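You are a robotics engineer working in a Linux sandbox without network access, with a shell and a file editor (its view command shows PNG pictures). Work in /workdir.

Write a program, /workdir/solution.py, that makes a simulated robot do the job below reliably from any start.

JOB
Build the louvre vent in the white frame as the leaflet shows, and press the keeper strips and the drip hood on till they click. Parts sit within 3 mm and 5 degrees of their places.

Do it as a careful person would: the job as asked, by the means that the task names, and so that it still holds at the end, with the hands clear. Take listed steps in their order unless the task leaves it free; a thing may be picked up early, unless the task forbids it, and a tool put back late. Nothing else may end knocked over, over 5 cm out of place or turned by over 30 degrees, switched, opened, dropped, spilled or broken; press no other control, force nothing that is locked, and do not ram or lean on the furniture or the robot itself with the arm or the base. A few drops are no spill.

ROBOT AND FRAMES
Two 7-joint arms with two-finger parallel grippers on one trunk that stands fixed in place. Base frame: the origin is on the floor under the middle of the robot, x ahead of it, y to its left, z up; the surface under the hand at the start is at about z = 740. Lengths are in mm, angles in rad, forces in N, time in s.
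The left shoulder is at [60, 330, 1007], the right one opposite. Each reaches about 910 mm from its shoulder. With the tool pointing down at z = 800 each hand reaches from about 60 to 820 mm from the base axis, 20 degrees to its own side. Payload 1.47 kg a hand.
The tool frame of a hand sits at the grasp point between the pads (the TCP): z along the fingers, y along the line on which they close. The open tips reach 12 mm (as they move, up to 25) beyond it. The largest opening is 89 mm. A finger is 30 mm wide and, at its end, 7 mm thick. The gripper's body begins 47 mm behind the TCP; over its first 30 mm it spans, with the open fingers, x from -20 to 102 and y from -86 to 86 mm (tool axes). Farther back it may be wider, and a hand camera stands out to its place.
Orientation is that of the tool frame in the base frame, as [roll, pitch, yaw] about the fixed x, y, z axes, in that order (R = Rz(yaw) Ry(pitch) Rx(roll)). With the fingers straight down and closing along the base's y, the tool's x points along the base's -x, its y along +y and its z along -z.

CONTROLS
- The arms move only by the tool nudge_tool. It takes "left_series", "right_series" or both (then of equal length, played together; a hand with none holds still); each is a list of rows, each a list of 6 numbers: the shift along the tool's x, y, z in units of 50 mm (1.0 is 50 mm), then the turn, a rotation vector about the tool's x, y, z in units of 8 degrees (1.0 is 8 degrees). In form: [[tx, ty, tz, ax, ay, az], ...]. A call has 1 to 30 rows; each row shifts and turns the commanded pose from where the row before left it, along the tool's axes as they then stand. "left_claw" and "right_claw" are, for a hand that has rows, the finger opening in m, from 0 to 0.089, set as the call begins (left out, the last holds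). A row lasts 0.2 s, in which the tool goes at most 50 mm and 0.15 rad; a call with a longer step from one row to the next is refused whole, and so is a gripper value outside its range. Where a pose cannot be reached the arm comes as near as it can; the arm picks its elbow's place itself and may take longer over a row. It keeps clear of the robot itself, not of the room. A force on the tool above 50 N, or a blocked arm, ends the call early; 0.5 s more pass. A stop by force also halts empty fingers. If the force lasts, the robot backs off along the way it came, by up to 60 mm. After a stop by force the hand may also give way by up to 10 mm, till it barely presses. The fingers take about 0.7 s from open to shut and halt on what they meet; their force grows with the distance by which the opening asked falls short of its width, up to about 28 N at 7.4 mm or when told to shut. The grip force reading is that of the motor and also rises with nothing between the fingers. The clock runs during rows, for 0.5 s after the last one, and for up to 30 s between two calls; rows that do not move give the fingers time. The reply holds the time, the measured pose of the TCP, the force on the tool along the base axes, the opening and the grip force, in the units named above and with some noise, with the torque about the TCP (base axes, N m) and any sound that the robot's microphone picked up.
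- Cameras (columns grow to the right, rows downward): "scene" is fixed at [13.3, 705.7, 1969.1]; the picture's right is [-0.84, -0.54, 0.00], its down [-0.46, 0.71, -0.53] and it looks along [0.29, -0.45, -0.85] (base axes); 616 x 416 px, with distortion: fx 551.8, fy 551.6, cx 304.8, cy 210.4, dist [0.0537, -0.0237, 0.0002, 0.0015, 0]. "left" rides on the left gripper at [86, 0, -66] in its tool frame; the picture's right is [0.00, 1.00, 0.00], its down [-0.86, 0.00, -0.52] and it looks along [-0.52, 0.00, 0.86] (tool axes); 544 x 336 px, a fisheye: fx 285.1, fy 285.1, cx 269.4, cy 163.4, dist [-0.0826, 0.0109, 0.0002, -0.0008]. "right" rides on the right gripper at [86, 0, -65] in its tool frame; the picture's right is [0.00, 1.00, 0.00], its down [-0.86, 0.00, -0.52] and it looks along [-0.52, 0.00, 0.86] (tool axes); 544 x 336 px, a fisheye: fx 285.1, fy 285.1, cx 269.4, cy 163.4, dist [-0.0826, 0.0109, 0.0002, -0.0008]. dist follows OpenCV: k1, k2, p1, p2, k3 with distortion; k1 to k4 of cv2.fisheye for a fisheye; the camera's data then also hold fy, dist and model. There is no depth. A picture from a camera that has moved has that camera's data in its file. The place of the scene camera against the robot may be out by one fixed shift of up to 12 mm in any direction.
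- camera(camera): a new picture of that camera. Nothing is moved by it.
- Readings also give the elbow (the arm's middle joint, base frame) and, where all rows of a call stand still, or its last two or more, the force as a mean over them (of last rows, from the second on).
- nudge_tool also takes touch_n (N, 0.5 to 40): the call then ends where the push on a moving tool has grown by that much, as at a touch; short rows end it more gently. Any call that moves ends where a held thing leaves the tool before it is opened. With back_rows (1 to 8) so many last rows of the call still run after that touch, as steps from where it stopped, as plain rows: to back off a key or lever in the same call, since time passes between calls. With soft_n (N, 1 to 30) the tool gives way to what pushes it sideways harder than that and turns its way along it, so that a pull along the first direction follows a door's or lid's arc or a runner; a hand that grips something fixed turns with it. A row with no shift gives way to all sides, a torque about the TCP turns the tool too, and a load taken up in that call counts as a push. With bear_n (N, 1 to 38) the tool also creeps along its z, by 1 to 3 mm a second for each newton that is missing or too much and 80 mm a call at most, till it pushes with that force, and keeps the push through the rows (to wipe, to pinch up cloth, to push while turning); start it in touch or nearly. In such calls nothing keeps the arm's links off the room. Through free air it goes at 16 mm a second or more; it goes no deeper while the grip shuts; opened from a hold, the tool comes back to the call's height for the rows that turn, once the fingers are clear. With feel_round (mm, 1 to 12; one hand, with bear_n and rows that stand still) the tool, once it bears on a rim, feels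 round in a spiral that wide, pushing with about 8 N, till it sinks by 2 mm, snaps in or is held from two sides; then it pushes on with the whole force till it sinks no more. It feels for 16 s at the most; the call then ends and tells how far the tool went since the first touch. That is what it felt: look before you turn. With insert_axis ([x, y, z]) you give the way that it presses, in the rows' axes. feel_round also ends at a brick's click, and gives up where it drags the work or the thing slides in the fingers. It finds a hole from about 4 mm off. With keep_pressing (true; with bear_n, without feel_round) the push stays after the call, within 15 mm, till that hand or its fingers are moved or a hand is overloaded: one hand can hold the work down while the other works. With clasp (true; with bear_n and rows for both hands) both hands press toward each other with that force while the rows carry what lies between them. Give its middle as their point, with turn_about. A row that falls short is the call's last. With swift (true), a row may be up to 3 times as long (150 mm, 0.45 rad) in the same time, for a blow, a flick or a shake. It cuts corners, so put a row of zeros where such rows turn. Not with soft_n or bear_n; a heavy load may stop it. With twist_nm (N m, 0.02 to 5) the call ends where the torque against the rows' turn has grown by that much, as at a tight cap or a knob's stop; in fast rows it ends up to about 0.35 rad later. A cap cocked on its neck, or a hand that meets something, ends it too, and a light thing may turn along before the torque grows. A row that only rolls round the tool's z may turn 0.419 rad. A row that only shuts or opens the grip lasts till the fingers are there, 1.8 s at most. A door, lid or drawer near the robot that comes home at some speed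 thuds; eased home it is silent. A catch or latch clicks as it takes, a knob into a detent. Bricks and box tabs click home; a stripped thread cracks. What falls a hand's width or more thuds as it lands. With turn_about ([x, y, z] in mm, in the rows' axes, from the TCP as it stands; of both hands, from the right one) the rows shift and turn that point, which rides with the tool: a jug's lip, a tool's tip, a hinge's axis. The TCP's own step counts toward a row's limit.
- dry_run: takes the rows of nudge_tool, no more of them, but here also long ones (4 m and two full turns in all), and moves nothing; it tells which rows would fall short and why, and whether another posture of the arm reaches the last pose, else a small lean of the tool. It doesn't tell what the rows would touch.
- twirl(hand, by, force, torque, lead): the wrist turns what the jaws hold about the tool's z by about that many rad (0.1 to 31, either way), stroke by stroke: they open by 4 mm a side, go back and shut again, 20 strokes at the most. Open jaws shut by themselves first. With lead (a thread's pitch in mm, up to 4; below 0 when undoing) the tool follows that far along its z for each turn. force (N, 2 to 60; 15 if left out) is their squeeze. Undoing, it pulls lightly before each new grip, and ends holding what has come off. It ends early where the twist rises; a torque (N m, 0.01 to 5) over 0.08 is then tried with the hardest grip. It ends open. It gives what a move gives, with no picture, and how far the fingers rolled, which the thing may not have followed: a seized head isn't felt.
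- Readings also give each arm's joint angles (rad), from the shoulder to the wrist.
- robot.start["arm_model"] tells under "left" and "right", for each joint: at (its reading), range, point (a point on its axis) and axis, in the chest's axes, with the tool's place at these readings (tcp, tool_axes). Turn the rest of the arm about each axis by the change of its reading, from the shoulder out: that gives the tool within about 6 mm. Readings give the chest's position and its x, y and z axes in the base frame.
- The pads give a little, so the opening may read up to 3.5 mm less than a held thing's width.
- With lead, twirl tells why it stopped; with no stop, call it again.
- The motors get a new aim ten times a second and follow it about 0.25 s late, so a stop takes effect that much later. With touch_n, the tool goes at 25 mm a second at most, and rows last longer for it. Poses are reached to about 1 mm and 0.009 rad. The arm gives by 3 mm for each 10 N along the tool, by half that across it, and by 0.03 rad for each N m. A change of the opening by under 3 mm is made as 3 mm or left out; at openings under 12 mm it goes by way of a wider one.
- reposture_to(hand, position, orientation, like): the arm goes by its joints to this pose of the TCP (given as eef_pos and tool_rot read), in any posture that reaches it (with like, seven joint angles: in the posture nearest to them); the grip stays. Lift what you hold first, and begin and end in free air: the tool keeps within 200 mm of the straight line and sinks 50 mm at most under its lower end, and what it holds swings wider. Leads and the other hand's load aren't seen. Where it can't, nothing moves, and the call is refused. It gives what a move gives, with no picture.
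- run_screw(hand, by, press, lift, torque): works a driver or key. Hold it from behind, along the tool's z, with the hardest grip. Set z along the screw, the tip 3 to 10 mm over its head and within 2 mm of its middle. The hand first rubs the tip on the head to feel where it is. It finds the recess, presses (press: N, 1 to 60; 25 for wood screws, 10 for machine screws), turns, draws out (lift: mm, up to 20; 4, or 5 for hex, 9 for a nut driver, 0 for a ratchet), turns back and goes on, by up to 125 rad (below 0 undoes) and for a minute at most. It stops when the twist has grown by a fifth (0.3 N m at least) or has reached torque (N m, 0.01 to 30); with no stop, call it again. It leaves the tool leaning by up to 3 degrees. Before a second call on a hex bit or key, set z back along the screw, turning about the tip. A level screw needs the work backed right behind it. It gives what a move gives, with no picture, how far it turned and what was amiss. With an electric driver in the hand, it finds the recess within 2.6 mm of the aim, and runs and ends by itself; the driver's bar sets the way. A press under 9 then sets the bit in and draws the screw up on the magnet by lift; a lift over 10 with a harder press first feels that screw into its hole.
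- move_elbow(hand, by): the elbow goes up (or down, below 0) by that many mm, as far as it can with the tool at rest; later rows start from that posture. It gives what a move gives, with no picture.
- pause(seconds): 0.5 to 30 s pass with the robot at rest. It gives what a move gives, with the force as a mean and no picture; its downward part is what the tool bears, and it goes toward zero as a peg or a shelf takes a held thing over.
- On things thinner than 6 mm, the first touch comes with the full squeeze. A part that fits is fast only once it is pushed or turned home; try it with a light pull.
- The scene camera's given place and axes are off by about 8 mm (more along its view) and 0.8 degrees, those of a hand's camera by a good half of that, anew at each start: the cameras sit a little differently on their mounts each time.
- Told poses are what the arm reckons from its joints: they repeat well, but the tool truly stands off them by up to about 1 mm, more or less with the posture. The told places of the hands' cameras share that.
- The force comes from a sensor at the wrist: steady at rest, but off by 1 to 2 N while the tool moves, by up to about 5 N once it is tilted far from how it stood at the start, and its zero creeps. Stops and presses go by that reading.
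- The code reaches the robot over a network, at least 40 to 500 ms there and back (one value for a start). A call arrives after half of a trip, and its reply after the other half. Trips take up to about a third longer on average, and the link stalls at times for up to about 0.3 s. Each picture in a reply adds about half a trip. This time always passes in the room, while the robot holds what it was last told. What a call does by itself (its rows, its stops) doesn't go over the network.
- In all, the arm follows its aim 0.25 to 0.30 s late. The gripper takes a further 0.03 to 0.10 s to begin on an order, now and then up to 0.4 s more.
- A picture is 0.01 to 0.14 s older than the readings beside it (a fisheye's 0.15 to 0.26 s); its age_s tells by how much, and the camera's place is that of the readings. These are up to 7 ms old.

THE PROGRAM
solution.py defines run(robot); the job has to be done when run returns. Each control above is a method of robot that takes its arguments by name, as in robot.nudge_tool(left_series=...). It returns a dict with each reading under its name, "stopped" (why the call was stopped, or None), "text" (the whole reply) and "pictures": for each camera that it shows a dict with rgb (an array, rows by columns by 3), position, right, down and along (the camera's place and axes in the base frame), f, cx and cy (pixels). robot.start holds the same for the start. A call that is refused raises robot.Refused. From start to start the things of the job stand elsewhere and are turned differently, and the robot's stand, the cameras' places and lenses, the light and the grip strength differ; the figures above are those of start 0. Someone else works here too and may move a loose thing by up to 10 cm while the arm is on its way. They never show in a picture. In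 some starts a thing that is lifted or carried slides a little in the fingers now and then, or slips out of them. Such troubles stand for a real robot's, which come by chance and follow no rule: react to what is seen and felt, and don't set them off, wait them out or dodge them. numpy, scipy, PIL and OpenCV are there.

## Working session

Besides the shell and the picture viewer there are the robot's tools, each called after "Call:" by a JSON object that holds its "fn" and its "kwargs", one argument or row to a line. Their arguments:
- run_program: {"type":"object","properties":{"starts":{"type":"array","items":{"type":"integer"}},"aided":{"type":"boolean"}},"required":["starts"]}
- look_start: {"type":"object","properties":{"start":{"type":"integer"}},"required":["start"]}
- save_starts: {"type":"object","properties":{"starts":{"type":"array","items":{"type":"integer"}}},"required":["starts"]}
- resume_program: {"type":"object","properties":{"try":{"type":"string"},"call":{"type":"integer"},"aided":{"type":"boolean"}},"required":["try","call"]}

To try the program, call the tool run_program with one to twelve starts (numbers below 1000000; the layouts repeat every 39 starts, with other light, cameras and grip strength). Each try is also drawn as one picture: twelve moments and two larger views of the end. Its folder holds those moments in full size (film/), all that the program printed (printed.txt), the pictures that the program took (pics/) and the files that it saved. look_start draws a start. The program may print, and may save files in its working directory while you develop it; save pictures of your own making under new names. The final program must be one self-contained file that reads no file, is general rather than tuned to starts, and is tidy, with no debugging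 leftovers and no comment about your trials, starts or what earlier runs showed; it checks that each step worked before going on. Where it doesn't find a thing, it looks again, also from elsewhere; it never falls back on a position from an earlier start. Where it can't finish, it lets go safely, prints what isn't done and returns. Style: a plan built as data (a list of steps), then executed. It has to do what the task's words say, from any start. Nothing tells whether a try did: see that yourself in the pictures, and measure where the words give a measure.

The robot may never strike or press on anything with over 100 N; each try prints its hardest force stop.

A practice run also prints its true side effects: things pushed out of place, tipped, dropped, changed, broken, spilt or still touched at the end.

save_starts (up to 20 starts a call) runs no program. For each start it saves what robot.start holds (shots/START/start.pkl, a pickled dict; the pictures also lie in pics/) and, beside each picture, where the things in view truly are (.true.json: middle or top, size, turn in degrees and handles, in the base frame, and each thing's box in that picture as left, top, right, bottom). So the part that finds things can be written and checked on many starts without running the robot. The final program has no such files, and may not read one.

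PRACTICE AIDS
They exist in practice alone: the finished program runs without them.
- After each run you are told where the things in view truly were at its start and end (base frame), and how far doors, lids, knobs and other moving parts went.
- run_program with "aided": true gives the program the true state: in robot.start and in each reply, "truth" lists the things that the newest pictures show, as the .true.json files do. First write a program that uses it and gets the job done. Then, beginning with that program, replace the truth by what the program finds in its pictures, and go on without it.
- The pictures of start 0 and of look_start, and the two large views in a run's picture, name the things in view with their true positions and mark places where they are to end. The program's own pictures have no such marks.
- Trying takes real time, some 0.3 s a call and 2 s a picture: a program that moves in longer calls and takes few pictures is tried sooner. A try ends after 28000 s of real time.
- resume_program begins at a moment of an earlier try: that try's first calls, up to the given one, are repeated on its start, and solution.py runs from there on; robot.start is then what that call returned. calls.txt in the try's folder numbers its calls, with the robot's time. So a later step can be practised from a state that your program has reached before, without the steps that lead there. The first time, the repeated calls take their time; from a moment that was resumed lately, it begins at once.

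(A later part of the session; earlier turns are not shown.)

```bash
cd /workdir; cat src/a_geometry.py src/b_vision.py
```

```text
"""Builds the louvre vent: screen, two combs, seven slats, two keeper strips, drip hood.

Lengths are in mm, forces in N and angles in degrees, except for the joints (rad).
A pose is a 4 x 4 matrix. A thing's own axes have x along its length and z up from its foot.
"""
import contextlib
import copy
import functools
import itertools
import math
import re
from dataclasses import dataclass, replace

import cv2
import numpy as np
from numpy.linalg import inv, norm
from scipy.spatial.distance import cdist
from scipy.spatial.transform import Rotation

TABLE_HEIGHT = 740.0


# ---------------------------------------------------------------- poses

def shift(x=0.0, y=0.0, z=0.0):
    pose = np.eye(4)
    pose[:3, 3] = x, y, z
    return pose


def turn(axis, degrees):
    i, j = {'x': (1, 2), 'y': (2, 0), 'z': (0, 1)}[axis]
    pose = np.eye(4)
    pose[i, i] = pose[j, j] = math.cos(math.radians(degrees))
    pose[j, i] = math.sin(math.radians(degrees))
    pose[i, j] = -pose[j, i]
    return pose


def turn_about(axis, degrees, point):
    return shift(*point) @ turn(axis, degrees) @ inv(shift(*point))


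def motion(six):
    """The pose made of a shift and a rotation vector."""
    pose = shift(*six[:3])
    pose[:3, :3] = Rotation.from_rotvec(np.radians(six[3:])).as_matrix()
    return pose


def difference(start, end):
    """The shift and the rotation vector that lead from start to end, in the axes of start."""
    step = inv(start) @ end
    return np.r_[step[:3, 3], np.degrees(Rotation.from_matrix(step[:3, :3]).as_rotvec())]


def between(start, end, stride, degrees):
    """Poses from start to end, both included, so many mm and degrees apart at the most."""
    way = difference(start, end)
    count = max(1, math.ceil(norm(way[:3]) / stride), math.ceil(norm(way[3:]) / degrees))
    return [start @ motion(way * k / count) for k in range(count + 1)]


def moved(pose, points):
    return points @ pose[:3, :3].T + pose[:3, 3]


def heading(pose):
    return math.degrees(math.atan2(pose[1, 0], pose[0, 0]))


def unit(vectors):
    return vectors / (norm(vectors, axis=-1, keepdims=True) + 1e-12)


DOWN = turn('y', 180)


# ---------------------------------------------------------------- shapes

def prism(outline, axis, low, high):
    """Corners of a convex outline, given in the two other axes, drawn out along an axis."""
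    return np.array([np.insert(np.array(outline, float), axis, end, axis=1) for end in (low, high)])


def box(x0, x1, y0, y1, z0, z1):
    return prism([(x0, y0), (x1, y0), (x1, y1), (x0, y1)], 2, z0, z1)


def cut(outline, normal, point):
    """What is left of a convex outline behind the line through the point."""
    kept = []
    for a, b in zip(outline, np.roll(outline, -1, 0)):
        over_a, over_b = (a - point) @ normal, (b - point) @ normal
        if over_a <= 0:
            kept.append(a)
        if over_a * over_b < 0:
            kept.append(a + (b - a) * over_a / (over_a - over_b))
    return np.array(kept)


class Shape:
    """A union of convex prisms, with points along its edges."""

    def __init__(self, prisms, spacing=5.0, edges_above=-math.inf):
        self.prisms = prisms
        faces = max(len(corners[0]) for corners in prisms) + 2
        planes, points, tangents = [], [], []
        for near, far in prisms:
            axis = unit(far[0] - near[0])
            normals = unit(np.vstack([np.cross(np.roll(near, -1, 0) - near, axis), axis, axis]))
            anchors = np.vstack([near, near[0], far[0]])
            normals *= np.sign(((anchors - (near + far).mean(0) / 2) * normals).sum(1))[:, None]
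            planes.append(np.resize(np.c_[normals, (normals * anchors).sum(1)], (faces, 4)))
            starts = np.vstack([near, far, near])
            ends = np.vstack([np.roll(near, -1, 0), np.roll(far, -1, 0), far])
            for start, end in zip(starts, ends):
                length = norm(end - start)
                count = max(1, int(length / spacing)) if length > 2.5 else 0
                for k in range(count):
                    points.append(start + (end - start) * (k + 0.5) / count)
                    tangents.append((end - start) / length)
        self.normals, self.offsets = np.array(planes)[..., :3], np.array(planes)[..., 3]
        points, tangents = np.array(points), np.array(tangents)
        across = unit(np.cross(tangents, [0.3, 0.5, 0.81]))
        angles = np.linspace(0.01, 6.12, 36)[:, None, None]
        circle = points + 0.1 * (across * np.cos(angles) + np.cross(tangents, across) * np.sin(angles))
        filled = (self.distance(circle) <= 0).mean(0)
        real = (filled < 0.97) & (abs(filled - 0.5) > 0.04) & (points[:, 2] > edges_above)
        first = np.unique(points[real].round(1), axis=0, return_index=True)[1]
        self.points, self.tangents = points[real][first], tangents[real][first]
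        self.spacing = spacing
        self.low, self.high = points.min(0), points.max(0)

    def _heights(self, points):
        flat = points @ self.normals.reshape(-1, 3).T
        return flat.reshape(points.shape[:-1] + self.offsets.shape) - self.offsets

    def distance(self, points):
        """A lower bound of each point's distance from the shape; below zero inside it."""
        return self._heights(points).max(-1).min(-1)

    def hides(self, points, eye):
        """Which of the points the shape hides from the eye."""
        start, end = self._heights(points) + 0.03, self._heights(eye) + 0.03
        crossing = start / np.where(start == end, 1e-9, start - end)
        enters = np.where(start > end, crossing, 0).max(-1)
        leaves = np.where(start <= end, crossing * np.where(start == end, -1, 1), 1).min(-1)
        return (np.maximum(enters, 0) < np.minimum(leaves, 1)).any(-1)


SLOT_LEAN, SLOT_PITCH, FIRST_SLOT, SLOT_COUNT = 35.0, 27.0, -91.7, 7
FLOOR, COMB_HEIGHT, COMB_SEAT, END_WALL, SIDE_WALL = 13.0, 46.9, 88.5, 59.0, 39.0
SLAT_RACK_HEIGHT = 17.5


def frame_shape():
    parts = [box(-135, 135, -122.8, 122.8, 0, 9.5), box(-130.8, -110, -59.7, 59.7, FLOOR, 34.7)]
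    for s in (1, -1):
        parts += [box(s * 95.2, s * 127, -114.9, 114.9, 9.5, FLOOR),
                  box(-95.2, 95.2, s * 69.1, s * 114.9, 9.5, FLOOR),
                  box(s * 107.1, s * 110.1, -98, 98, FLOOR, END_WALL),
                  box(-107.1, 107.1, s * 95.1, s * 98, FLOOR, SIDE_WALL)]
    return Shape(parts, 7)


def screen_shape():
    parts = [box(-5, 5, -68, 68, 0, 5), box(-1.5, 1.5, -20, 20, 5, 17), box(-96, 96, -68, 68, 0, 3)]
    for s in (1, -1):
        parts += [box(s * 96, s * 106, -78, 78, 0, 5), box(-96, 96, s * 68, s * 78, 0, 5)]
    return Shape(parts)


def comb_shape():
    lean = math.radians(SLOT_LEAN - 1)
    across, up = np.array([math.cos(lean), math.sin(lean)]), np.array([-math.sin(lean), math.cos(lean)])
    parts = [box(-106.5, 106.5, -6, 6, 0, 10.5)]
    for k in range(SLOT_COUNT + 1):
        tooth = np.array([(-106.5, 10.5), (106.5, 10.5), (106.5, COMB_HEIGHT), (-106.5, COMB_HEIGHT)])
        for slot, side, depth, flare in ((k - 1, -1, 5, 0.5), (k, 1, 6, 0.35)):
            if 0 <= slot < SLOT_COUNT:
                lip = np.array([FIRST_SLOT + slot * SLOT_PITCH, COMB_HEIGHT]) - side * 1.95 * across
                tooth = cut(tooth, side * across, lip)
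                tooth = cut(tooth, side * across * math.cos(flare) + up * math.sin(flare), lip - depth * up)
        parts.append(prism(tooth, 1, -6, 6))
    return Shape(parts)


def keeper_shape():
    return Shape([box(-106, 106, -9.5, 9.5, 3.3, 12.4), *[box(-106, 106, s * 6.7, s * 9.5, 0, 3.3) for s in (1, -1)]], 4)


def hood_shape():
    return Shape([box(-74, 74, -12.5, -2.5, 11, 14.7), box(-74, 74, -12.5, -9.5, 0, 11),
                  box(-74, 74, -5.6, -2.5, 0, 11),
                  prism([(-2.5, 14.7), (12.3, 2.6), (10.9, 1), (-3.9, 13.2)], 0, -74, 74)], 4)


def tip_reach(gap):
    """How far the finger tips stand out beyond the TCP at this opening."""
    return math.sqrt(55 ** 2 - (gap / 2 - 9.035) ** 2) - 30.04


def open_fingers_shape():
    return Shape([box(-14.4, 15, s * 44.4, s * outer, back, front)
                  for s in (1, -1) for outer, back, front in ((52.5, -6, 10.3), (53.45, -27, -6))], 2)


def hand_prisms(gap):
    """The hand in its tool frame: fingers and links first, then body, plug and camera."""
    tip, half, wide = tip_reach(gap), gap / 2, 50 + 0.4 * gap
    parts = []
    for s in (1, -1):
        link = [(s * half, tip - 43), (s * (half + 21), tip - 43), (s * wide, -42), (s * wide, -52), (s * half, -52)]
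        parts += [box(-15, 15, s * half, s * (half + 6.5), tip - 7, tip),
                  box(-15, 15, s * half, s * (half + 12), tip - 43, tip - 7), prism(link, 0, -20, 20)]
    return parts + [box(-22, 35, -55, 55, -150, -47), box(-52, -22, -35, 35, -125, -80),
                    box(35, 102, -25, 25, -110, -50)]


# ---------------------------------------------------------------- pictures

CAMERA_TILT = 31.06
CAMERA_MOUNT = shift(86.5, 0, -66.4) @ turn('y', -CAMERA_TILT) @ turn('z', 90)


class Shot:
    """A picture of a hand's camera. Its pose follows the hand's mount as that is refined."""

    def __init__(self, hand, picture):
        self.hand, self.tool, self.leverage = hand, hand.pose, hand.leverage
        self.rgb = picture['rgb'].astype(np.float32)
        self.focal = np.array([picture['f'], picture['fy']])
        self.centre = np.array([picture['cx'], picture['cy']])
        self.lens = np.r_[picture['dist'][3::-1], 1]
        rows, columns = np.indices(self.rgb.shape[:2])
        covered = (np.hypot(columns - self.centre[0], rows - self.centre[1]) > 266).astype(np.uint8)
        for corners in hand_prisms(hand.gap)[:7]:
            outline = self.pixels(moved(inv(hand.mount), corners.reshape(-1, 3)))
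            cv2.fillConvexPoly(covered, cv2.convexHull(outline.astype(np.int32)), 1)
        covered[[0, -1]] = covered[:, [0, -1]] = 1
        margin = 7 if hand.calibrated else 35
        covered[4:-4, 4:-4] = cv2.dilate(covered[4:-4, 4:-4], np.ones((margin, margin), np.uint8))
        self.clear = 1 - cv2.dilate(covered, np.ones((3, 3), np.uint8))

    @property
    def camera(self):
        return self.tool @ self.hand.mount

    def pixels(self, points):
        """Where points that are given in the camera's axes appear."""
        radius = np.hypot(points[..., 0], points[..., 1]) + 1e-9
        angle = np.minimum(np.arctan2(radius, points[..., 2]), 1.5)
        scale = angle * np.polyval(self.lens, angle * angle) / radius
        return self.centre + self.focal * points[..., :2] * scale[..., None]

    def project(self, points):
        return self.pixels(moved(inv(self.camera), points))

    def shows(self, pixels):
        column = np.clip(pixels[..., 0].round().astype(int), 0, self.clear.shape[1] - 1)
        row = np.clip(pixels[..., 1].round().astype(int), 0, self.clear.shape[0] - 1)
        return self.clear[row, column] > 0


def sample(image, pixels, smooth=cv2.INTER_LINEAR):
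    pixels = pixels.astype(np.float32)
    return cv2.remap(image, pixels[..., 0], pixels[..., 1], smooth)


@functools.lru_cache(64)
def table_colour(shot, height):
    """The commonest colour over the middle of the table."""
    grid = np.stack(np.meshgrid(np.arange(380, 900, 14.0), np.arange(-300, 700, 14.0), [height]), -1)[:, :, 0]
    pixels = shot.project(grid)
    colours = sample(shot.rgb, pixels)[shot.shows(pixels)] + 4
    if len(colours) < 20:
        return np.median(shot.rgb.reshape(-1, 3), 0)
    colours = colours[::1 + len(colours) // 600]
    tone = np.c_[np.log(colours).mean(1) / 0.1, np.log(colours[:, 0] / colours[:, 2]) / 0.04]
    alike = norm(tone[:, None] - tone, axis=2) < 1
    return np.median(colours[alike[alike.sum(1).argmax()]], 0)


# ---------------------------------------------------------------- fitting a shape to edges

def visible_edges(shot, shape, view, blockers):
    """Indices, pixels and image normals of the edge points in sight; view is the shape's pose in the camera."""
    pixels = shot.pixels(moved(view, shape.points))
    along = shot.pixels(moved(view, shape.points + shape.tangents)) - pixels
    index = np.flatnonzero(shot.shows(pixels) & (norm(along, axis=1) > 0.15))
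    index = index[~shape.hides(shape.points[index], inv(view)[:3, 3])]
    for thing in blockers:
        to_thing = inv(thing.pose) @ shot.camera
        index = index[~thing.kind.hull.hides(moved(to_thing @ view, shape.points[index]), to_thing[:3, 3])]
    return index, pixels[index], unit(along[index, ::-1] * [-1, 1])


def nearest_edges(shot, pixels, normals, width):
    """For each pixel: how far along its normal the likeliest edge lies, and that edge's contrast."""
    steps = np.arange(-int(2.5 * width) - 3, int(2.5 * width) + 3.1, 0.5)
    line = pixels[:, None] + normals[:, None] * steps[:, None]
    sideways = normals[:, None, ::-1] * [-1, 1]
    profile = sum(sample(shot.rgb, line + k * sideways, cv2.INTER_CUBIC) for k in (-1.5, -0.5, 0.5, 1.5)) / 4
    light = np.maximum(profile, 0) ** 2.2
    slope = norm(light[:, 4:] - light[:, :-4] + light[:, 3:-1] - light[:, 1:-3], axis=2)
    slope /= 11.4 * np.maximum(profile.mean((1, 2)), 20)[:, None] ** 1.2
    before, here, after, steps = slope[:, :-2], slope[:, 1:-1], slope[:, 2:], steps[3:-3]
    merit = (here >= before) * (here > after) * np.sqrt(here) * np.exp(-0.5 * (steps / width) ** 2)
    best = np.arange(len(pixels)), merit.argmax(1)
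    bend = np.minimum(before[best] - 2 * here[best] + after[best], -1e-6)
    offsets = steps[best[1]] + 0.5 * np.clip(0.5 * (before[best] - after[best]) / bend, -1, 1)
    return offsets, here[best] * (merit[best] > 0) * (abs(offsets) < 2.5 * width)


def unambiguous(pixels, normals, offsets, reach):
    """Rules out matches that could as well belong to a neighbouring edge of the shape."""
    across = normals @ pixels.T - (normals * pixels).sum(1)[:, None]
    tangents = normals[:, ::-1] * [-1, 1]
    beside = abs(tangents @ pixels.T - (tangents * pixels).sum(1)[:, None]) < reach[:, None]
    rivals = beside & (abs(normals @ normals.T) > 0.9) & (abs(across) > 0.25)
    return ~(rivals & ((abs(across - offsets[:, None]) < abs(offsets)[:, None]) | (abs(across) < 1.5))).any(1)


@dataclass
class Fit:
    values: np.ndarray
    doubt: np.ndarray
    support: float
    count: int


def fit_edges(shots, shape, view, spread, widths, blockers=()):
    """Finds the values for which view(values, shot), the shape's pose in the camera, fits the pictures' edges.

    spread tells how far from zero each value is expected, widths how far (px) each round searches.
    """
    spread = np.array(spread, float)
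    values, probes = np.zeros(len(spread)), np.eye(len(spread)) * 0.01
    for width in widths:
        slopes, misses, weights, found, count = [np.zeros((0, len(spread)))], [[]], [[]], 0, 0
        for shot in shots:
            pose = view(values, shot)
            index, pixels, normals = visible_edges(shot, shape, pose, blockers)
            if len(index) == 0:
                continue
            points = shape.points[index]
            offsets, contrast = nearest_edges(shot, pixels, normals, width)
            found += ((abs(offsets) < 1) * np.minimum(contrast / 6, 1)).sum()
            count += len(index)
            reach = 0.6 * shape.spacing * shot.focal[0] / norm(moved(pose, points), axis=1)
            used = (contrast > 2) & unambiguous(pixels, normals, offsets, reach)
            shifts = np.array([shot.pixels(moved(view(values + probe, shot), points)) - pixels for probe in probes])
            slopes.append((shifts * normals).sum(2).T[used] / 0.01)
            misses.append(offsets[used])
            weights.append(np.minimum(contrast[used] / 10, 1) ** 2)
        slopes, misses, weights = np.vstack(slopes), np.concatenate(misses), np.concatenate(weights)
        step = np.zeros(len(spread))
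        for scale in np.array([3, 2, 1.5, 1, 1, 1]) * max(0.3, width / 3):
            weighted = slopes.T * weights / (1 + ((misses - slopes @ step) / scale) ** 2)
            stiffness = weighted @ slopes + np.diag(0.25 / spread ** 2)
            step = np.linalg.solve(stiffness, weighted @ misses - 0.25 * values / spread ** 2)
        values = values + step
    return Fit(values, 0.5 * np.sqrt(np.diag(inv(stiffness))), found / max(count, 1), count)


def slide(values):
    return shift(*values[:3]) @ turn('z', values[3])


def fit_on_plane(shots, shape, pose, blockers, widths=(3, 1.5, 1, 0.7), spread=(20, 20, 0.01, 8)):
    """Refines the place and heading of a shape; gives the pose, at the height it had, and the fit."""
    fit = fit_edges(shots, shape, lambda values, shot: inv(shot.camera) @ pose @ slide(values),
                    spread, widths, blockers)
    return pose @ slide(fit.values * [1, 1, 0, 1]), fit


def slid_along(shots, shape, pose, blockers, reach=60):
    """The pose, shifted along the shape's length to where its edges show best."""
    offsets = np.arange(-reach, reach + 0.5)
    score = -0.002 * abs(offsets)
    for shot in shots:
        view = inv(shot.camera) @ pose
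        index, _, normals = visible_edges(shot, shape, view, blockers)
        if len(index):
            pixels = shot.pixels(moved(view, shape.points[index] + np.outer(offsets, [1, 0, 0])[:, None]))
            before, after = sample(shot.rgb, pixels - normals), sample(shot.rgb, pixels + normals)
            contrast = np.minimum(norm(after - before, axis=2) / (norm(after + before, axis=2) + 60), 0.1)
            crosswise = abs(shape.tangents[index, 0]) < 0.9
            score += np.where(shot.shows(pixels), contrast, contrast[reach]) @ np.where(crosswise, 30, 5)
    return pose @ shift(offsets[score.argmax()])


def mount_by_fingers(shots):
    """The pose of a camera in its tool frame, from the outline of the open fingers in the mean of its pictures."""
    mean, shape = copy.copy(shots[0]), open_fingers_shape()
    mean.rgb, mean.clear = np.mean([shot.rgb for shot in shots], 0), np.pad(np.ones_like(mean.clear)[1:-1, 1:-1], 1)
    starts = [CAMERA_MOUNT @ shift(*offset) for offset in (np.indices((5, 5, 7)).reshape(3, -1).T - [2, 2, 3]) * [4, 4, 6]]
    fits = [fit_edges([mean], shape, lambda values, _: inv(motion(values) @ start),
                      (5, 5, 5, 0.4, 0.4, 0.4), (8, 5, 3, 2, 1, 0.7)) for start in starts]
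    best = np.argmax([fit.support for fit in fits])
    return motion(fits[best].values) @ starts[best]


def calibrate(hands, shots, shape, pose, least_support):
    """Refines the frame's pose together with the cameras' mounts and the joints' zeros; gives None if it fits badly.

    The fingers tell where each camera stands from its TCP, and the frame how it is turned about that.
    The edges of thin walls are easily taken for each other, so it first tries many places, with the joints as told.
    """
    def own(values, hand):
        """A hand's share of the values: the turn of its camera and the offsets of its joints."""
        share = values[4:].reshape(len(hands), -1)[hands.index(hand)]
        return motion(np.r_[0, 0, 0, share[:3]]), np.pad(share[3:], (0, 10 - len(share)))

    def refined(start, pictures, joints, widths):
        def view(values, shot):
            twist, offsets = own(values, shot.hand)
            return inv(shot.tool @ motion(offsets @ shot.leverage) @ twist @ shot.hand.mount) @ start @ slide(values)

        fit = fit_edges(pictures, shape, view, [10, 10, 0.5, 2] + ([1] * 3 + [0.05] * joints) * len(hands), widths)
        return start @ slide(fit.values), fit

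    for hand in hands:
        hand.mount = mount_by_fingers([shot for shot in shots if shot.hand is hand])
    for asides in (itertools.product((0, 8, -8, 16, -16), (0, 8, -8)), ((0, 0), (0, 4), (0, -4), (4, 0), (-4, 0))):
        trials = [refined(pose @ shift(*aside), shots[1::2], 0, (7, 5, 3, 2, 1)) for aside in asides]
        pose = max(trials, key=lambda trial: trial[1].support)[0]
    pose, fit = refined(pose, shots, 7, (6, 4, 3, 2, 1.5, 1, 0.7, 0.7))
    if fit.support < least_support:
        return None
    for hand in hands:
        twist, hand.offsets = own(fit.values, hand)
        hand.mount, hand.calibrated = twist @ hand.mount, True
    for shot in shots:
        shot.tool = shot.tool @ motion(shot.hand.offsets @ shot.leverage)
    return pose
```

```bash
cd /workdir; cat src/c_find.py src/c_find2.py
```

```text
# ---------------------------------------------------------------- the things of the job

def ramp(value, none, full):
    return np.clip((value - none) / (full - none), 0, 1)


def blueness(rgb):
    return (rgb[..., 2] - rgb[..., 0]) / (rgb.mean(-1) + 0.1)


COLOURS = {  # from 0 to 1, of colours that are given as multiples of the table's
    'red': lambda rgb: ramp(rgb[..., 0] / (rgb[..., 1] + 0.05), 1.3, 1.8),
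    'white': lambda rgb: ramp(rgb.mean(-1), 1.0, 1.25),
    'paper': lambda rgb: ramp(blueness(rgb), 0.0, 0.06) * ramp(rgb.mean(-1), 0.7, 0.9),
    'black': lambda rgb: ramp(rgb[..., 0], 0.8, 0.5) * ramp(blueness(rgb), -0.2, 0),
    'bluish': lambda rgb: ramp(rgb[..., 2] - rgb[..., 0], -0.05, 0.1) * ramp(rgb[..., 0], 1.0, 0.8),
    'blue': lambda rgb: ramp(blueness(rgb), 0.02, 0.2) * ramp(rgb[..., 2], 0.35, 0.65),
}


@dataclass(eq=False)
class Kind:
    name: str
    shape: Shape          # what its edges look like
    hull: Shape           # what it hides and is in the way of
    colour: str
    level: float          # the height of the face by which it is found
    patches: list         # rectangles (x0, x1, y0, y1) that have the colour, seen from above
    feet: tuple = (0,)    # heights at which it may stand, on the table or in a rack
    symmetric: bool = True

    @property
    def bare(self):
        """What its edges look like out of its rack."""
        return self.hull if self is SLAT else self.shape


def bar(length, width, height, edges_above=-math.inf):
    return Shape([box(-length / 2, length / 2, -width / 2, width / 2, 0, height)], 4, edges_above)


FRAME = Kind('frame', frame_shape(), frame_shape(), 'red', 34.7, [(-127, -114, -55, 55)], symmetric=False)
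LEAFLET = Kind('leaflet', Shape([prism([(0, 0), (0.2, 0), (142.2, 265), (142, 265)], 0, -210, 210)], 10),
               Shape([prism([(-8, 0), (290, 0), (150, 272), (132, 272)], 0, -220, 220)], 12),
               'paper', 0, [(-205, 205, 3, 12)], symmetric=False)
SCREEN = Kind('screen', screen_shape(), Shape([box(-106, 106, -78, 78, 0, 5), box(-1.5, 1.5, -20, 20, 5, 17)]),
              'blue', 5, [(-103, 103, 71, 75), (-103, 103, -75, -71), (-2, 2, -70, 70)])
COMB = Kind('comb', comb_shape(), bar(213, 12, COMB_HEIGHT), 'black', COMB_HEIGHT, [(-104, 104, -4, 4)], (0, 4), False)
SLAT = Kind('slat', bar(188, 3, 38, 17), bar(188, 3, 38), 'bluish', 38, [(-92, 92, 0, 0)], (5,))
KEEPER = Kind('keeper strip', keeper_shape(), bar(212, 19, 12.4), 'white', 12.4, [(-104, 104, -7, 7)])
HOOD = Kind('drip hood', hood_shape(), hood_shape(), 'blue', 14.7, [(-71, 71, -10, 7)], symmetric=False)


@dataclass(eq=False)
class Thing:
    kind: Kind
    pose: np.ndarray
    merit: float = 0.0
    astray: bool = False     # it has fallen or gone, and may lie any way
    home: np.ndarray = None  # where it was last taken from while it stood upright
    misses: tuple = ()       # places at which a hand has reached for it in vain since it fell

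    def distance(self, points):
        return self.kind.hull.distance(moved(inv(self.pose), points))

    def outline(self):
        return moved(self.pose, self.kind.hull.points)

    def middle(self):
        return moved(self.pose, (self.kind.hull.low + self.kind.hull.high) / 2)


def overhead_view(shots, grid, table):
    """At each point of a level grid: the mean colour, in multiples of the table's, and the mean edge.

    An edge is a complex number: its strength, up to 1, at twice the angle of its normal.
    """
    colours, edges, weights = 0, 0, 1e-6
    for shot in shots:
        pixels, sight = shot.project(grid), shot.camera[:3, 3] - grid
        weight = shot.shows(pixels) * (300 * sight[..., 2] / (sight ** 2).sum(-1)) ** 3
        colour = sample(shot.rgb, pixels) / table_colour(shot, table)
        tone = np.log(colour + 0.15)
        slope = (cv2.Sobel(tone, -1, 1, 0) + 1j * cv2.Sobel(tone, -1, 0, 1)) ** 2
        colours = colours + weight[..., None] * colour
        edges = edges + weight * slope.sum(-1) / (abs(slope).sum(-1) + 0.15)
        weights = weights + weight
    return colours / weights[..., None], edges / weights


def likely_poses(kind, shots, area, table, others, grain=2.0):
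    """Yields scores and poses, best first, at which the kind's top face shows its colour and its edges."""
    x0, x1, y0, y1 = area
    grid = np.stack(np.meshgrid(np.arange(x0, x1, grain), np.arange(y0, y1, grain), [table]), -1)[:, :, 0]
    colours, edges = overhead_view(shots, grid + [0, 0, kind.level + np.mean(kind.feet)], table)
    colours = COLOURS[kind.colour](colours)
    for thing in others:
        local, hull = moved(inv(thing.pose), grid)[..., :2], thing.kind.hull
        colours[((local > hull.low[:2]) & (local < hull.high[:2])).all(-1)] = 0
    level = (abs(kind.shape.points[:, 2] - kind.level) < 0.5) & (abs(kind.shape.tangents[:, 2]) < 0.01)
    rim, tangents = kind.shape.points[level], kind.shape.tangents[level]
    face = np.array([(x, y, 0) for x0, x1, y0, y1 in kind.patches
                     for x in np.linspace(x0, x1, 9) for y in np.linspace(y0, y1, 5)])
    margin = int(2 * norm(rim, axis=1).max() / grain) + 4
    colours, edges = np.pad(colours, margin), np.pad(edges, margin)
    best, angles = np.zeros(colours.shape), np.zeros(colours.shape)
    coloured = np.flatnonzero(colours > 0.25)
    for angle in np.arange(0, 180 if kind.symmetric else 360, 2.0):
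        turned = turn('z', angle)
        to_face, to_rim = [(moved(turned, points) / grain).round().astype(int) @ [1, colours.shape[1], 0]
                           for points in (face, rim)]
        cells = coloured - to_face[len(face) // 2]
        cells = cells[colours.take(cells[:, None] + to_face[::6]).mean(1) > 0.35]
        normals = -(moved(turned, tangents) @ [1, 1j, 0]) ** 2
        score = (edges.take(cells[:, None] + to_rim) @ normals.conj()).real / len(rim)
        score *= colours.take(cells[:, None] + to_face).mean(1)
        better = score > best.flat[cells]
        best.flat[cells[better]], angles.flat[cells[better]] = score[better], angle
    best, angles = best[margin:-margin, margin:-margin], angles[margin:-margin, margin:-margin]
    while best.max() > 0.1:
        peak = np.unravel_index(best.argmax(), best.shape)
        pose = shift(*grid[peak]) @ turn('z', angles[peak])
        yield best[peak], pose
        best[(abs(moved(inv(pose), grid)[..., :2]) < kind.shape.high[:2] * [1, 0.5] + 8).all(-1)] = 0


def table_edge(shots, frame):
    """The frame's pose, drawn back to the long edge before it at which the table's colour ends."""
    steps = np.arange(-400, -130, 1.5)
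    grid = moved(frame, np.stack(np.meshgrid(steps, np.arange(-400, 400, 1.5), [0]), -1)[:, :, 0])
    colours, edges = overhead_view(shots, grid, frame[2, 3])
    bare = ramp(norm(colours - 1, axis=2), 0.5, 0.2)
    strength = (edges.real[:, :-6] * bare[:, 6:]).mean(0)
    return frame @ shift(steps[np.convolve(strength, (1, 2, 3, 2, 1), 'same').argmax()])


def best_shots(shots, point, count=6):
    """The pictures that show the point largest."""
    showing = [shot for shot in shots if shot.shows(shot.project(point + np.eye(3) * 40)).any()]
    return sorted(showing, key=lambda shot: norm(shot.camera[:3, 3] - point))[:count]


def search(kind, count, shots, area, table, others):
    """Up to so many things of a kind within the area, the surest first, that stand clear of the others."""
    found, flips, asides = [], (0, 180) if kind in (COMB, HOOD) else (0,), (0, 2.5, -2.5) if kind is SLAT else (0,)
    for score, seed in itertools.islice(likely_poses(kind, shots, area, table, others), 2 * count + 3 if shots else 0):
        near = best_shots(shots, seed[:3, 3])
        trials = [fit_on_plane(near, kind.shape, seed @ shift(0, aside, foot) @ turn('z', flip), others)
                  for foot in kind.feet for flip in flips for aside in asides]
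        pose, fit = max(trials, key=lambda trial: trial[1].support)
        pose, fit = fit_on_plane(near, kind.shape, slid_along(near, kind.shape, pose, others), others, (1.5, 1, 0.7))
        found.append(Thing(kind, pose, math.sqrt(score) * fit.support * min(1, fit.count / 60)))
    kept = []
    for thing in sorted(found, key=lambda thing: -thing.merit):
        if all((other.distance(thing.outline()) < -0.5).mean() < 0.03 for other in [*others, *kept]):
            kept.append(thing)
    return kept


# ---------------------------------------------------------------- parts that have fallen and may lie any way

SECTIONS = {  # where the long edges of a part are, as (y, z) in its axes
    SCREEN: [(-78, 5), (78, 5), (-68, 5), (68, 5)],
    COMB: [(-6, 0), (6, 0), (-6, COMB_HEIGHT), (6, COMB_HEIGHT)],
    SLAT: [(0, 0), (0, 38)],
    KEEPER: [(-9.5, 0), (9.5, 0), (-9.5, 12.4), (9.5, 12.4)],
    HOOD: [(-12.5, 0), (-12.5, 14.7), (-2.5, 14.7), (12.3, 2.6)],
}
TOPPLED = {  # how it comes to rest if not upright: its roll, and its height over the table
    SCREEN: [],
    COMB: [(90, 0), (-90, 0)],
    SLAT: [(90, 0), (90, SLAT_RACK_HEIGHT)],
    KEEPER: [(90, 0), (180, 0)],
    HOOD: [(90, 0), (180, 0), (-140, 0)],
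}
FREELY, RESTING = (10, 10, 10, 15, 5, 5), (10, 10, 0.01, 0.01, 0.01, 5)


def fit_in_space(shots, part, blockers, widths, spread, axes=None):
    """Refines a part's pose by shifts and turns in the axes, or else in level ones along its length; gives the fit."""
    start = part.pose
    if axes is None:
        axes = shift(*part.middle()) @ turn('z', heading(start))

    def posed(values):
        return axes @ motion(values) @ inv(axes) @ start

    fit = fit_edges(shots, part.kind.bare, lambda values, shot: inv(shot.camera) @ posed(values),
                    spread, widths, blockers)
    part.pose = posed(fit.values)
    return fit


def straight_edges(shot, focal=285):
    """The rays, in the base axes, to both ends of each long straight edge in a picture."""
    rays = np.stack(np.meshgrid(np.arange(-400, 400), np.arange(-240, 240), [focal]), -1)[:, :, 0]
    grey = sample(shot.rgb.mean(-1), shot.pixels(rays)).astype(np.uint8)
    ends = np.insert(cv2.createLineSegmentDetector().detect(grey)[0].reshape(-1, 2, 2), 2, 0, axis=2) + rays[0, 0]
    in_sight = shot.shows(shot.pixels(np.linspace(ends[:, 0], ends[:, 1], 12))).mean(0) > 0.3
    return ends[in_sight & (norm(ends[:, 0] - ends[:, 1], axis=1) > 40)] @ shot.camera[:3, :3].T


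class Hunt:
    """Finds a part by long edges that belong to no known thing and that several pictures agree on."""

    def __init__(self, kind, shots, table, others, racks):
        self.kind, self.table, self.others, self.blockers = kind, table, others, [*others, *racks]
        ground = np.median([table_colour(shot, table) for shot in shots], 0)
        self.shots = [self.masked(shot, ground) for shot in shots]

    def masked(self, shot, ground):
        """A copy of the picture with the known edges covered, and with a map of where it has a part's tint."""
        colours, shot = shot.rgb / ground, copy.copy(shot)
        shot.tint = np.maximum(ramp(blueness(colours), 0.02, 0.1), COLOURS[self.kind.colour](colours))
        shot.clear = shot.clear.copy()
        for thing in self.others:
            shape = thing.kind.shape
            index = visible_edges(shot, shape, inv(shot.camera) @ thing.pose, ())[0]
            dashes = shape.points[index, None] + shape.tangents[index, None] * [[-0.6], [0.6]] * shape.spacing
            dashes = shot.project(moved(thing.pose, dashes)).round().astype(np.int32)
            cv2.polylines(shot.clear, list(dashes), False, 0, 2)
        return shot

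    def mean_over(self, points, measure):
        """For each row of points: the mean of measure(shot, pixels) over the pictures that show them."""
        total, seen = 0, points.shape[1] / 2
        for shot in self.shots:
            pixels = shot.project(points)
            shown = shot.shows(pixels)
            total, seen = total + (measure(shot, pixels) * shown).sum(1), seen + shown.sum(1)
        return total / seen

    def edge_evidence(self, lines):
        """From 0 to 1: how clearly a part's edge shows along each of the lines, which are given by their ends."""
        def contrast(shot, pixels):
            normals = unit(np.gradient(pixels, axis=1))[..., ::-1] * [-1, 1]
            before, after = sample(shot.rgb, pixels - normals), sample(shot.rgb, pixels + normals)
            tint = np.maximum(sample(shot.tint, pixels - 2 * normals), sample(shot.tint, pixels + 2 * normals))
            return tint * np.minimum(10 * norm(after - before, axis=2) / (norm(after + before, axis=2) + 60), 1)

        return self.mean_over(np.linspace(lines[:, 0], lines[:, 1], 10, axis=1), contrast)

    def bulk_evidence(self, poses):
        """From 0 to 1: how far the bulk of the part, at each of the poses, shows its tint."""
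        section = np.array(SECTIONS[self.kind])
        core = np.array([(x, *corner) for x in np.linspace(-0.8, 0.8, 5) * self.kind.hull.high[0]
                         for corner in 0.65 * section + 0.35 * section.mean(0)])
        points = np.array([moved(pose, core) for pose in poses])
        return self.mean_over(points, lambda shot, pixels: sample(shot.tint, pixels))

    def lines(self, area):
        """Yields the ends of edges that lie over the area, the clearest first."""
        lines, rays = [np.zeros((0, 2, 3))], {shot: straight_edges(shot) for shot in self.shots}
        for a, b in itertools.permutations(self.shots, 2):
            planes, eye = unit(np.cross(rays[b][:, 0], rays[b][:, 1])), a.camera[:3, 3]
            ends = eye + rays[a][:, :, None] * (planes @ (b.camera[:3, 3] - eye) / (rays[a] @ planes.T))[..., None]
            lines.append(ends.swapaxes(1, 2).reshape(-1, 2, 3))
        lines, limits = np.vstack(lines), np.r_[area, self.table - 3, self.table + 100]
        lines = lines[((lines > limits[::2]) & (lines < limits[1::2])).all((1, 2))]
        rise, length = abs(lines[:, 1, 2] - lines[:, 0, 2]), norm(lines[:, 1] - lines[:, 0], axis=1)
        lines = lines[(rise < 0.55 * length) & (length > 50) & (length < 2 * self.kind.hull.high[0] + 8)][:30000]
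        if len(lines):
            lines = lines[np.argsort(-self.edge_evidence(lines) * norm(lines[:, 1] - lines[:, 0], axis=1) ** 0.3)]
        while len(lines):
            yield lines[0]
            lines = lines[norm(np.cross(lines - lines[0, 0], unit(lines[0, 1] - lines[0, 0])), axis=2).max(1) > 4]

    def poses_along(self, line):
        """Yields scores and poses at which one long edge of the part lies on the line and the others show best."""
        (x, y, z), half = unit(line[1] - line[0]), norm(line[1] - line[0]) / 2
        axes = shift(*line.mean(0)) @ turn('z', math.degrees(math.atan2(y, x))) @ turn('y', -math.degrees(math.asin(z)))
        rolls = np.linspace(-1, 1, 121) * {SCREEN: 30, SLAT: 100}.get(self.kind, 180)
        edges = np.array([[(-half, *corner), (half, *corner)] for corner in SECTIONS[self.kind]])
        for corner, flip in itertools.product(SECTIONS[self.kind], (0,) if self.kind.symmetric else (0, 180)):
            poses = [axes @ turn('x', roll) @ turn('z', flip) @ inv(shift(0, *corner)) for roll in rolls]
            lines = np.array([moved(pose, edges) for pose in poses])
            scores = self.edge_evidence(lines.reshape(-1, 2, 3)).reshape(len(rolls), -1).mean(1)
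            scores *= self.bulk_evidence(poses) * (lines[..., 2].min((1, 2)) > self.table - 4)
            yield scores.max(), poses[scores.argmax()]

    def resting_poses(self, part):
        """Yields the poses in which the part could rest about where it is."""
        lies = [(0, foot) for foot in self.kind.feet] + TOPPLED[self.kind]
        for (roll, foot), flip in itertools.product(lies, (0, 180)):
            turned = Thing(self.kind, turn('z', heading(part.pose) + flip) @ turn('x', roll))
            lift = self.table + foot - turned.outline()[:, 2].min()
            yield shift(*(part.middle() - turned.middle())[:2], lift) @ turned.pose

    def refined(self, pose, spread):
        """The part fitted from this pose on; its merit is about the number of edge points that speak for it."""
        part = Thing(self.kind, pose, astray=True)
        fit_in_space(self.shots, part, self.blockers, (3, 1.5), spread)
        part.pose = slid_along(self.shots, self.kind.bare, part.pose, self.blockers, 80)
        fit = fit_in_space(self.shots, part, self.blockers, (2, 1, 0.7), spread)
        part.merit = fit.count * (fit.support - 0.4) * self.bulk_evidence([part.pose])[0]
        sunk = [(other.kind.shape.distance(moved(inv(other.pose), part.outline())) < -1.5).mean()
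                for other in self.others]
        depth = self.table - part.outline()[:, 2].min()
        part.pose = shift(z=max(0, depth)) @ part.pose
        if fit.support < 0.55 or depth > 4 or max(sunk) > 0.03:
            part.merit = 0
        if spread is RESTING:
            part.merit, part.astray = 1.2 * part.merit, pose[2, 2] < 0.99
        return part

    def finds(self, area, guesses):
        """The part in the poses that are likely within the area, the best first; guesses are also worth a try."""
        guesses = [guess.pose for guess in guesses]
        seeds = [seed for line in itertools.islice(self.lines(area), 20) for seed in self.poses_along(line)]
        poses = [pose for _, pose in sorted(seeds, key=lambda seed: -seed[0])[:24]]
        found = sorted([self.refined(pose, FREELY) for pose in poses + guesses], key=lambda part: -part.merit)
        poses = [pose for part in found[:2] for pose in self.resting_poses(part)]
        found += [self.refined(pose, RESTING) for pose in poses + guesses]
        return sorted([part for part in found if part.merit > 50], key=lambda part: -part.merit)
```

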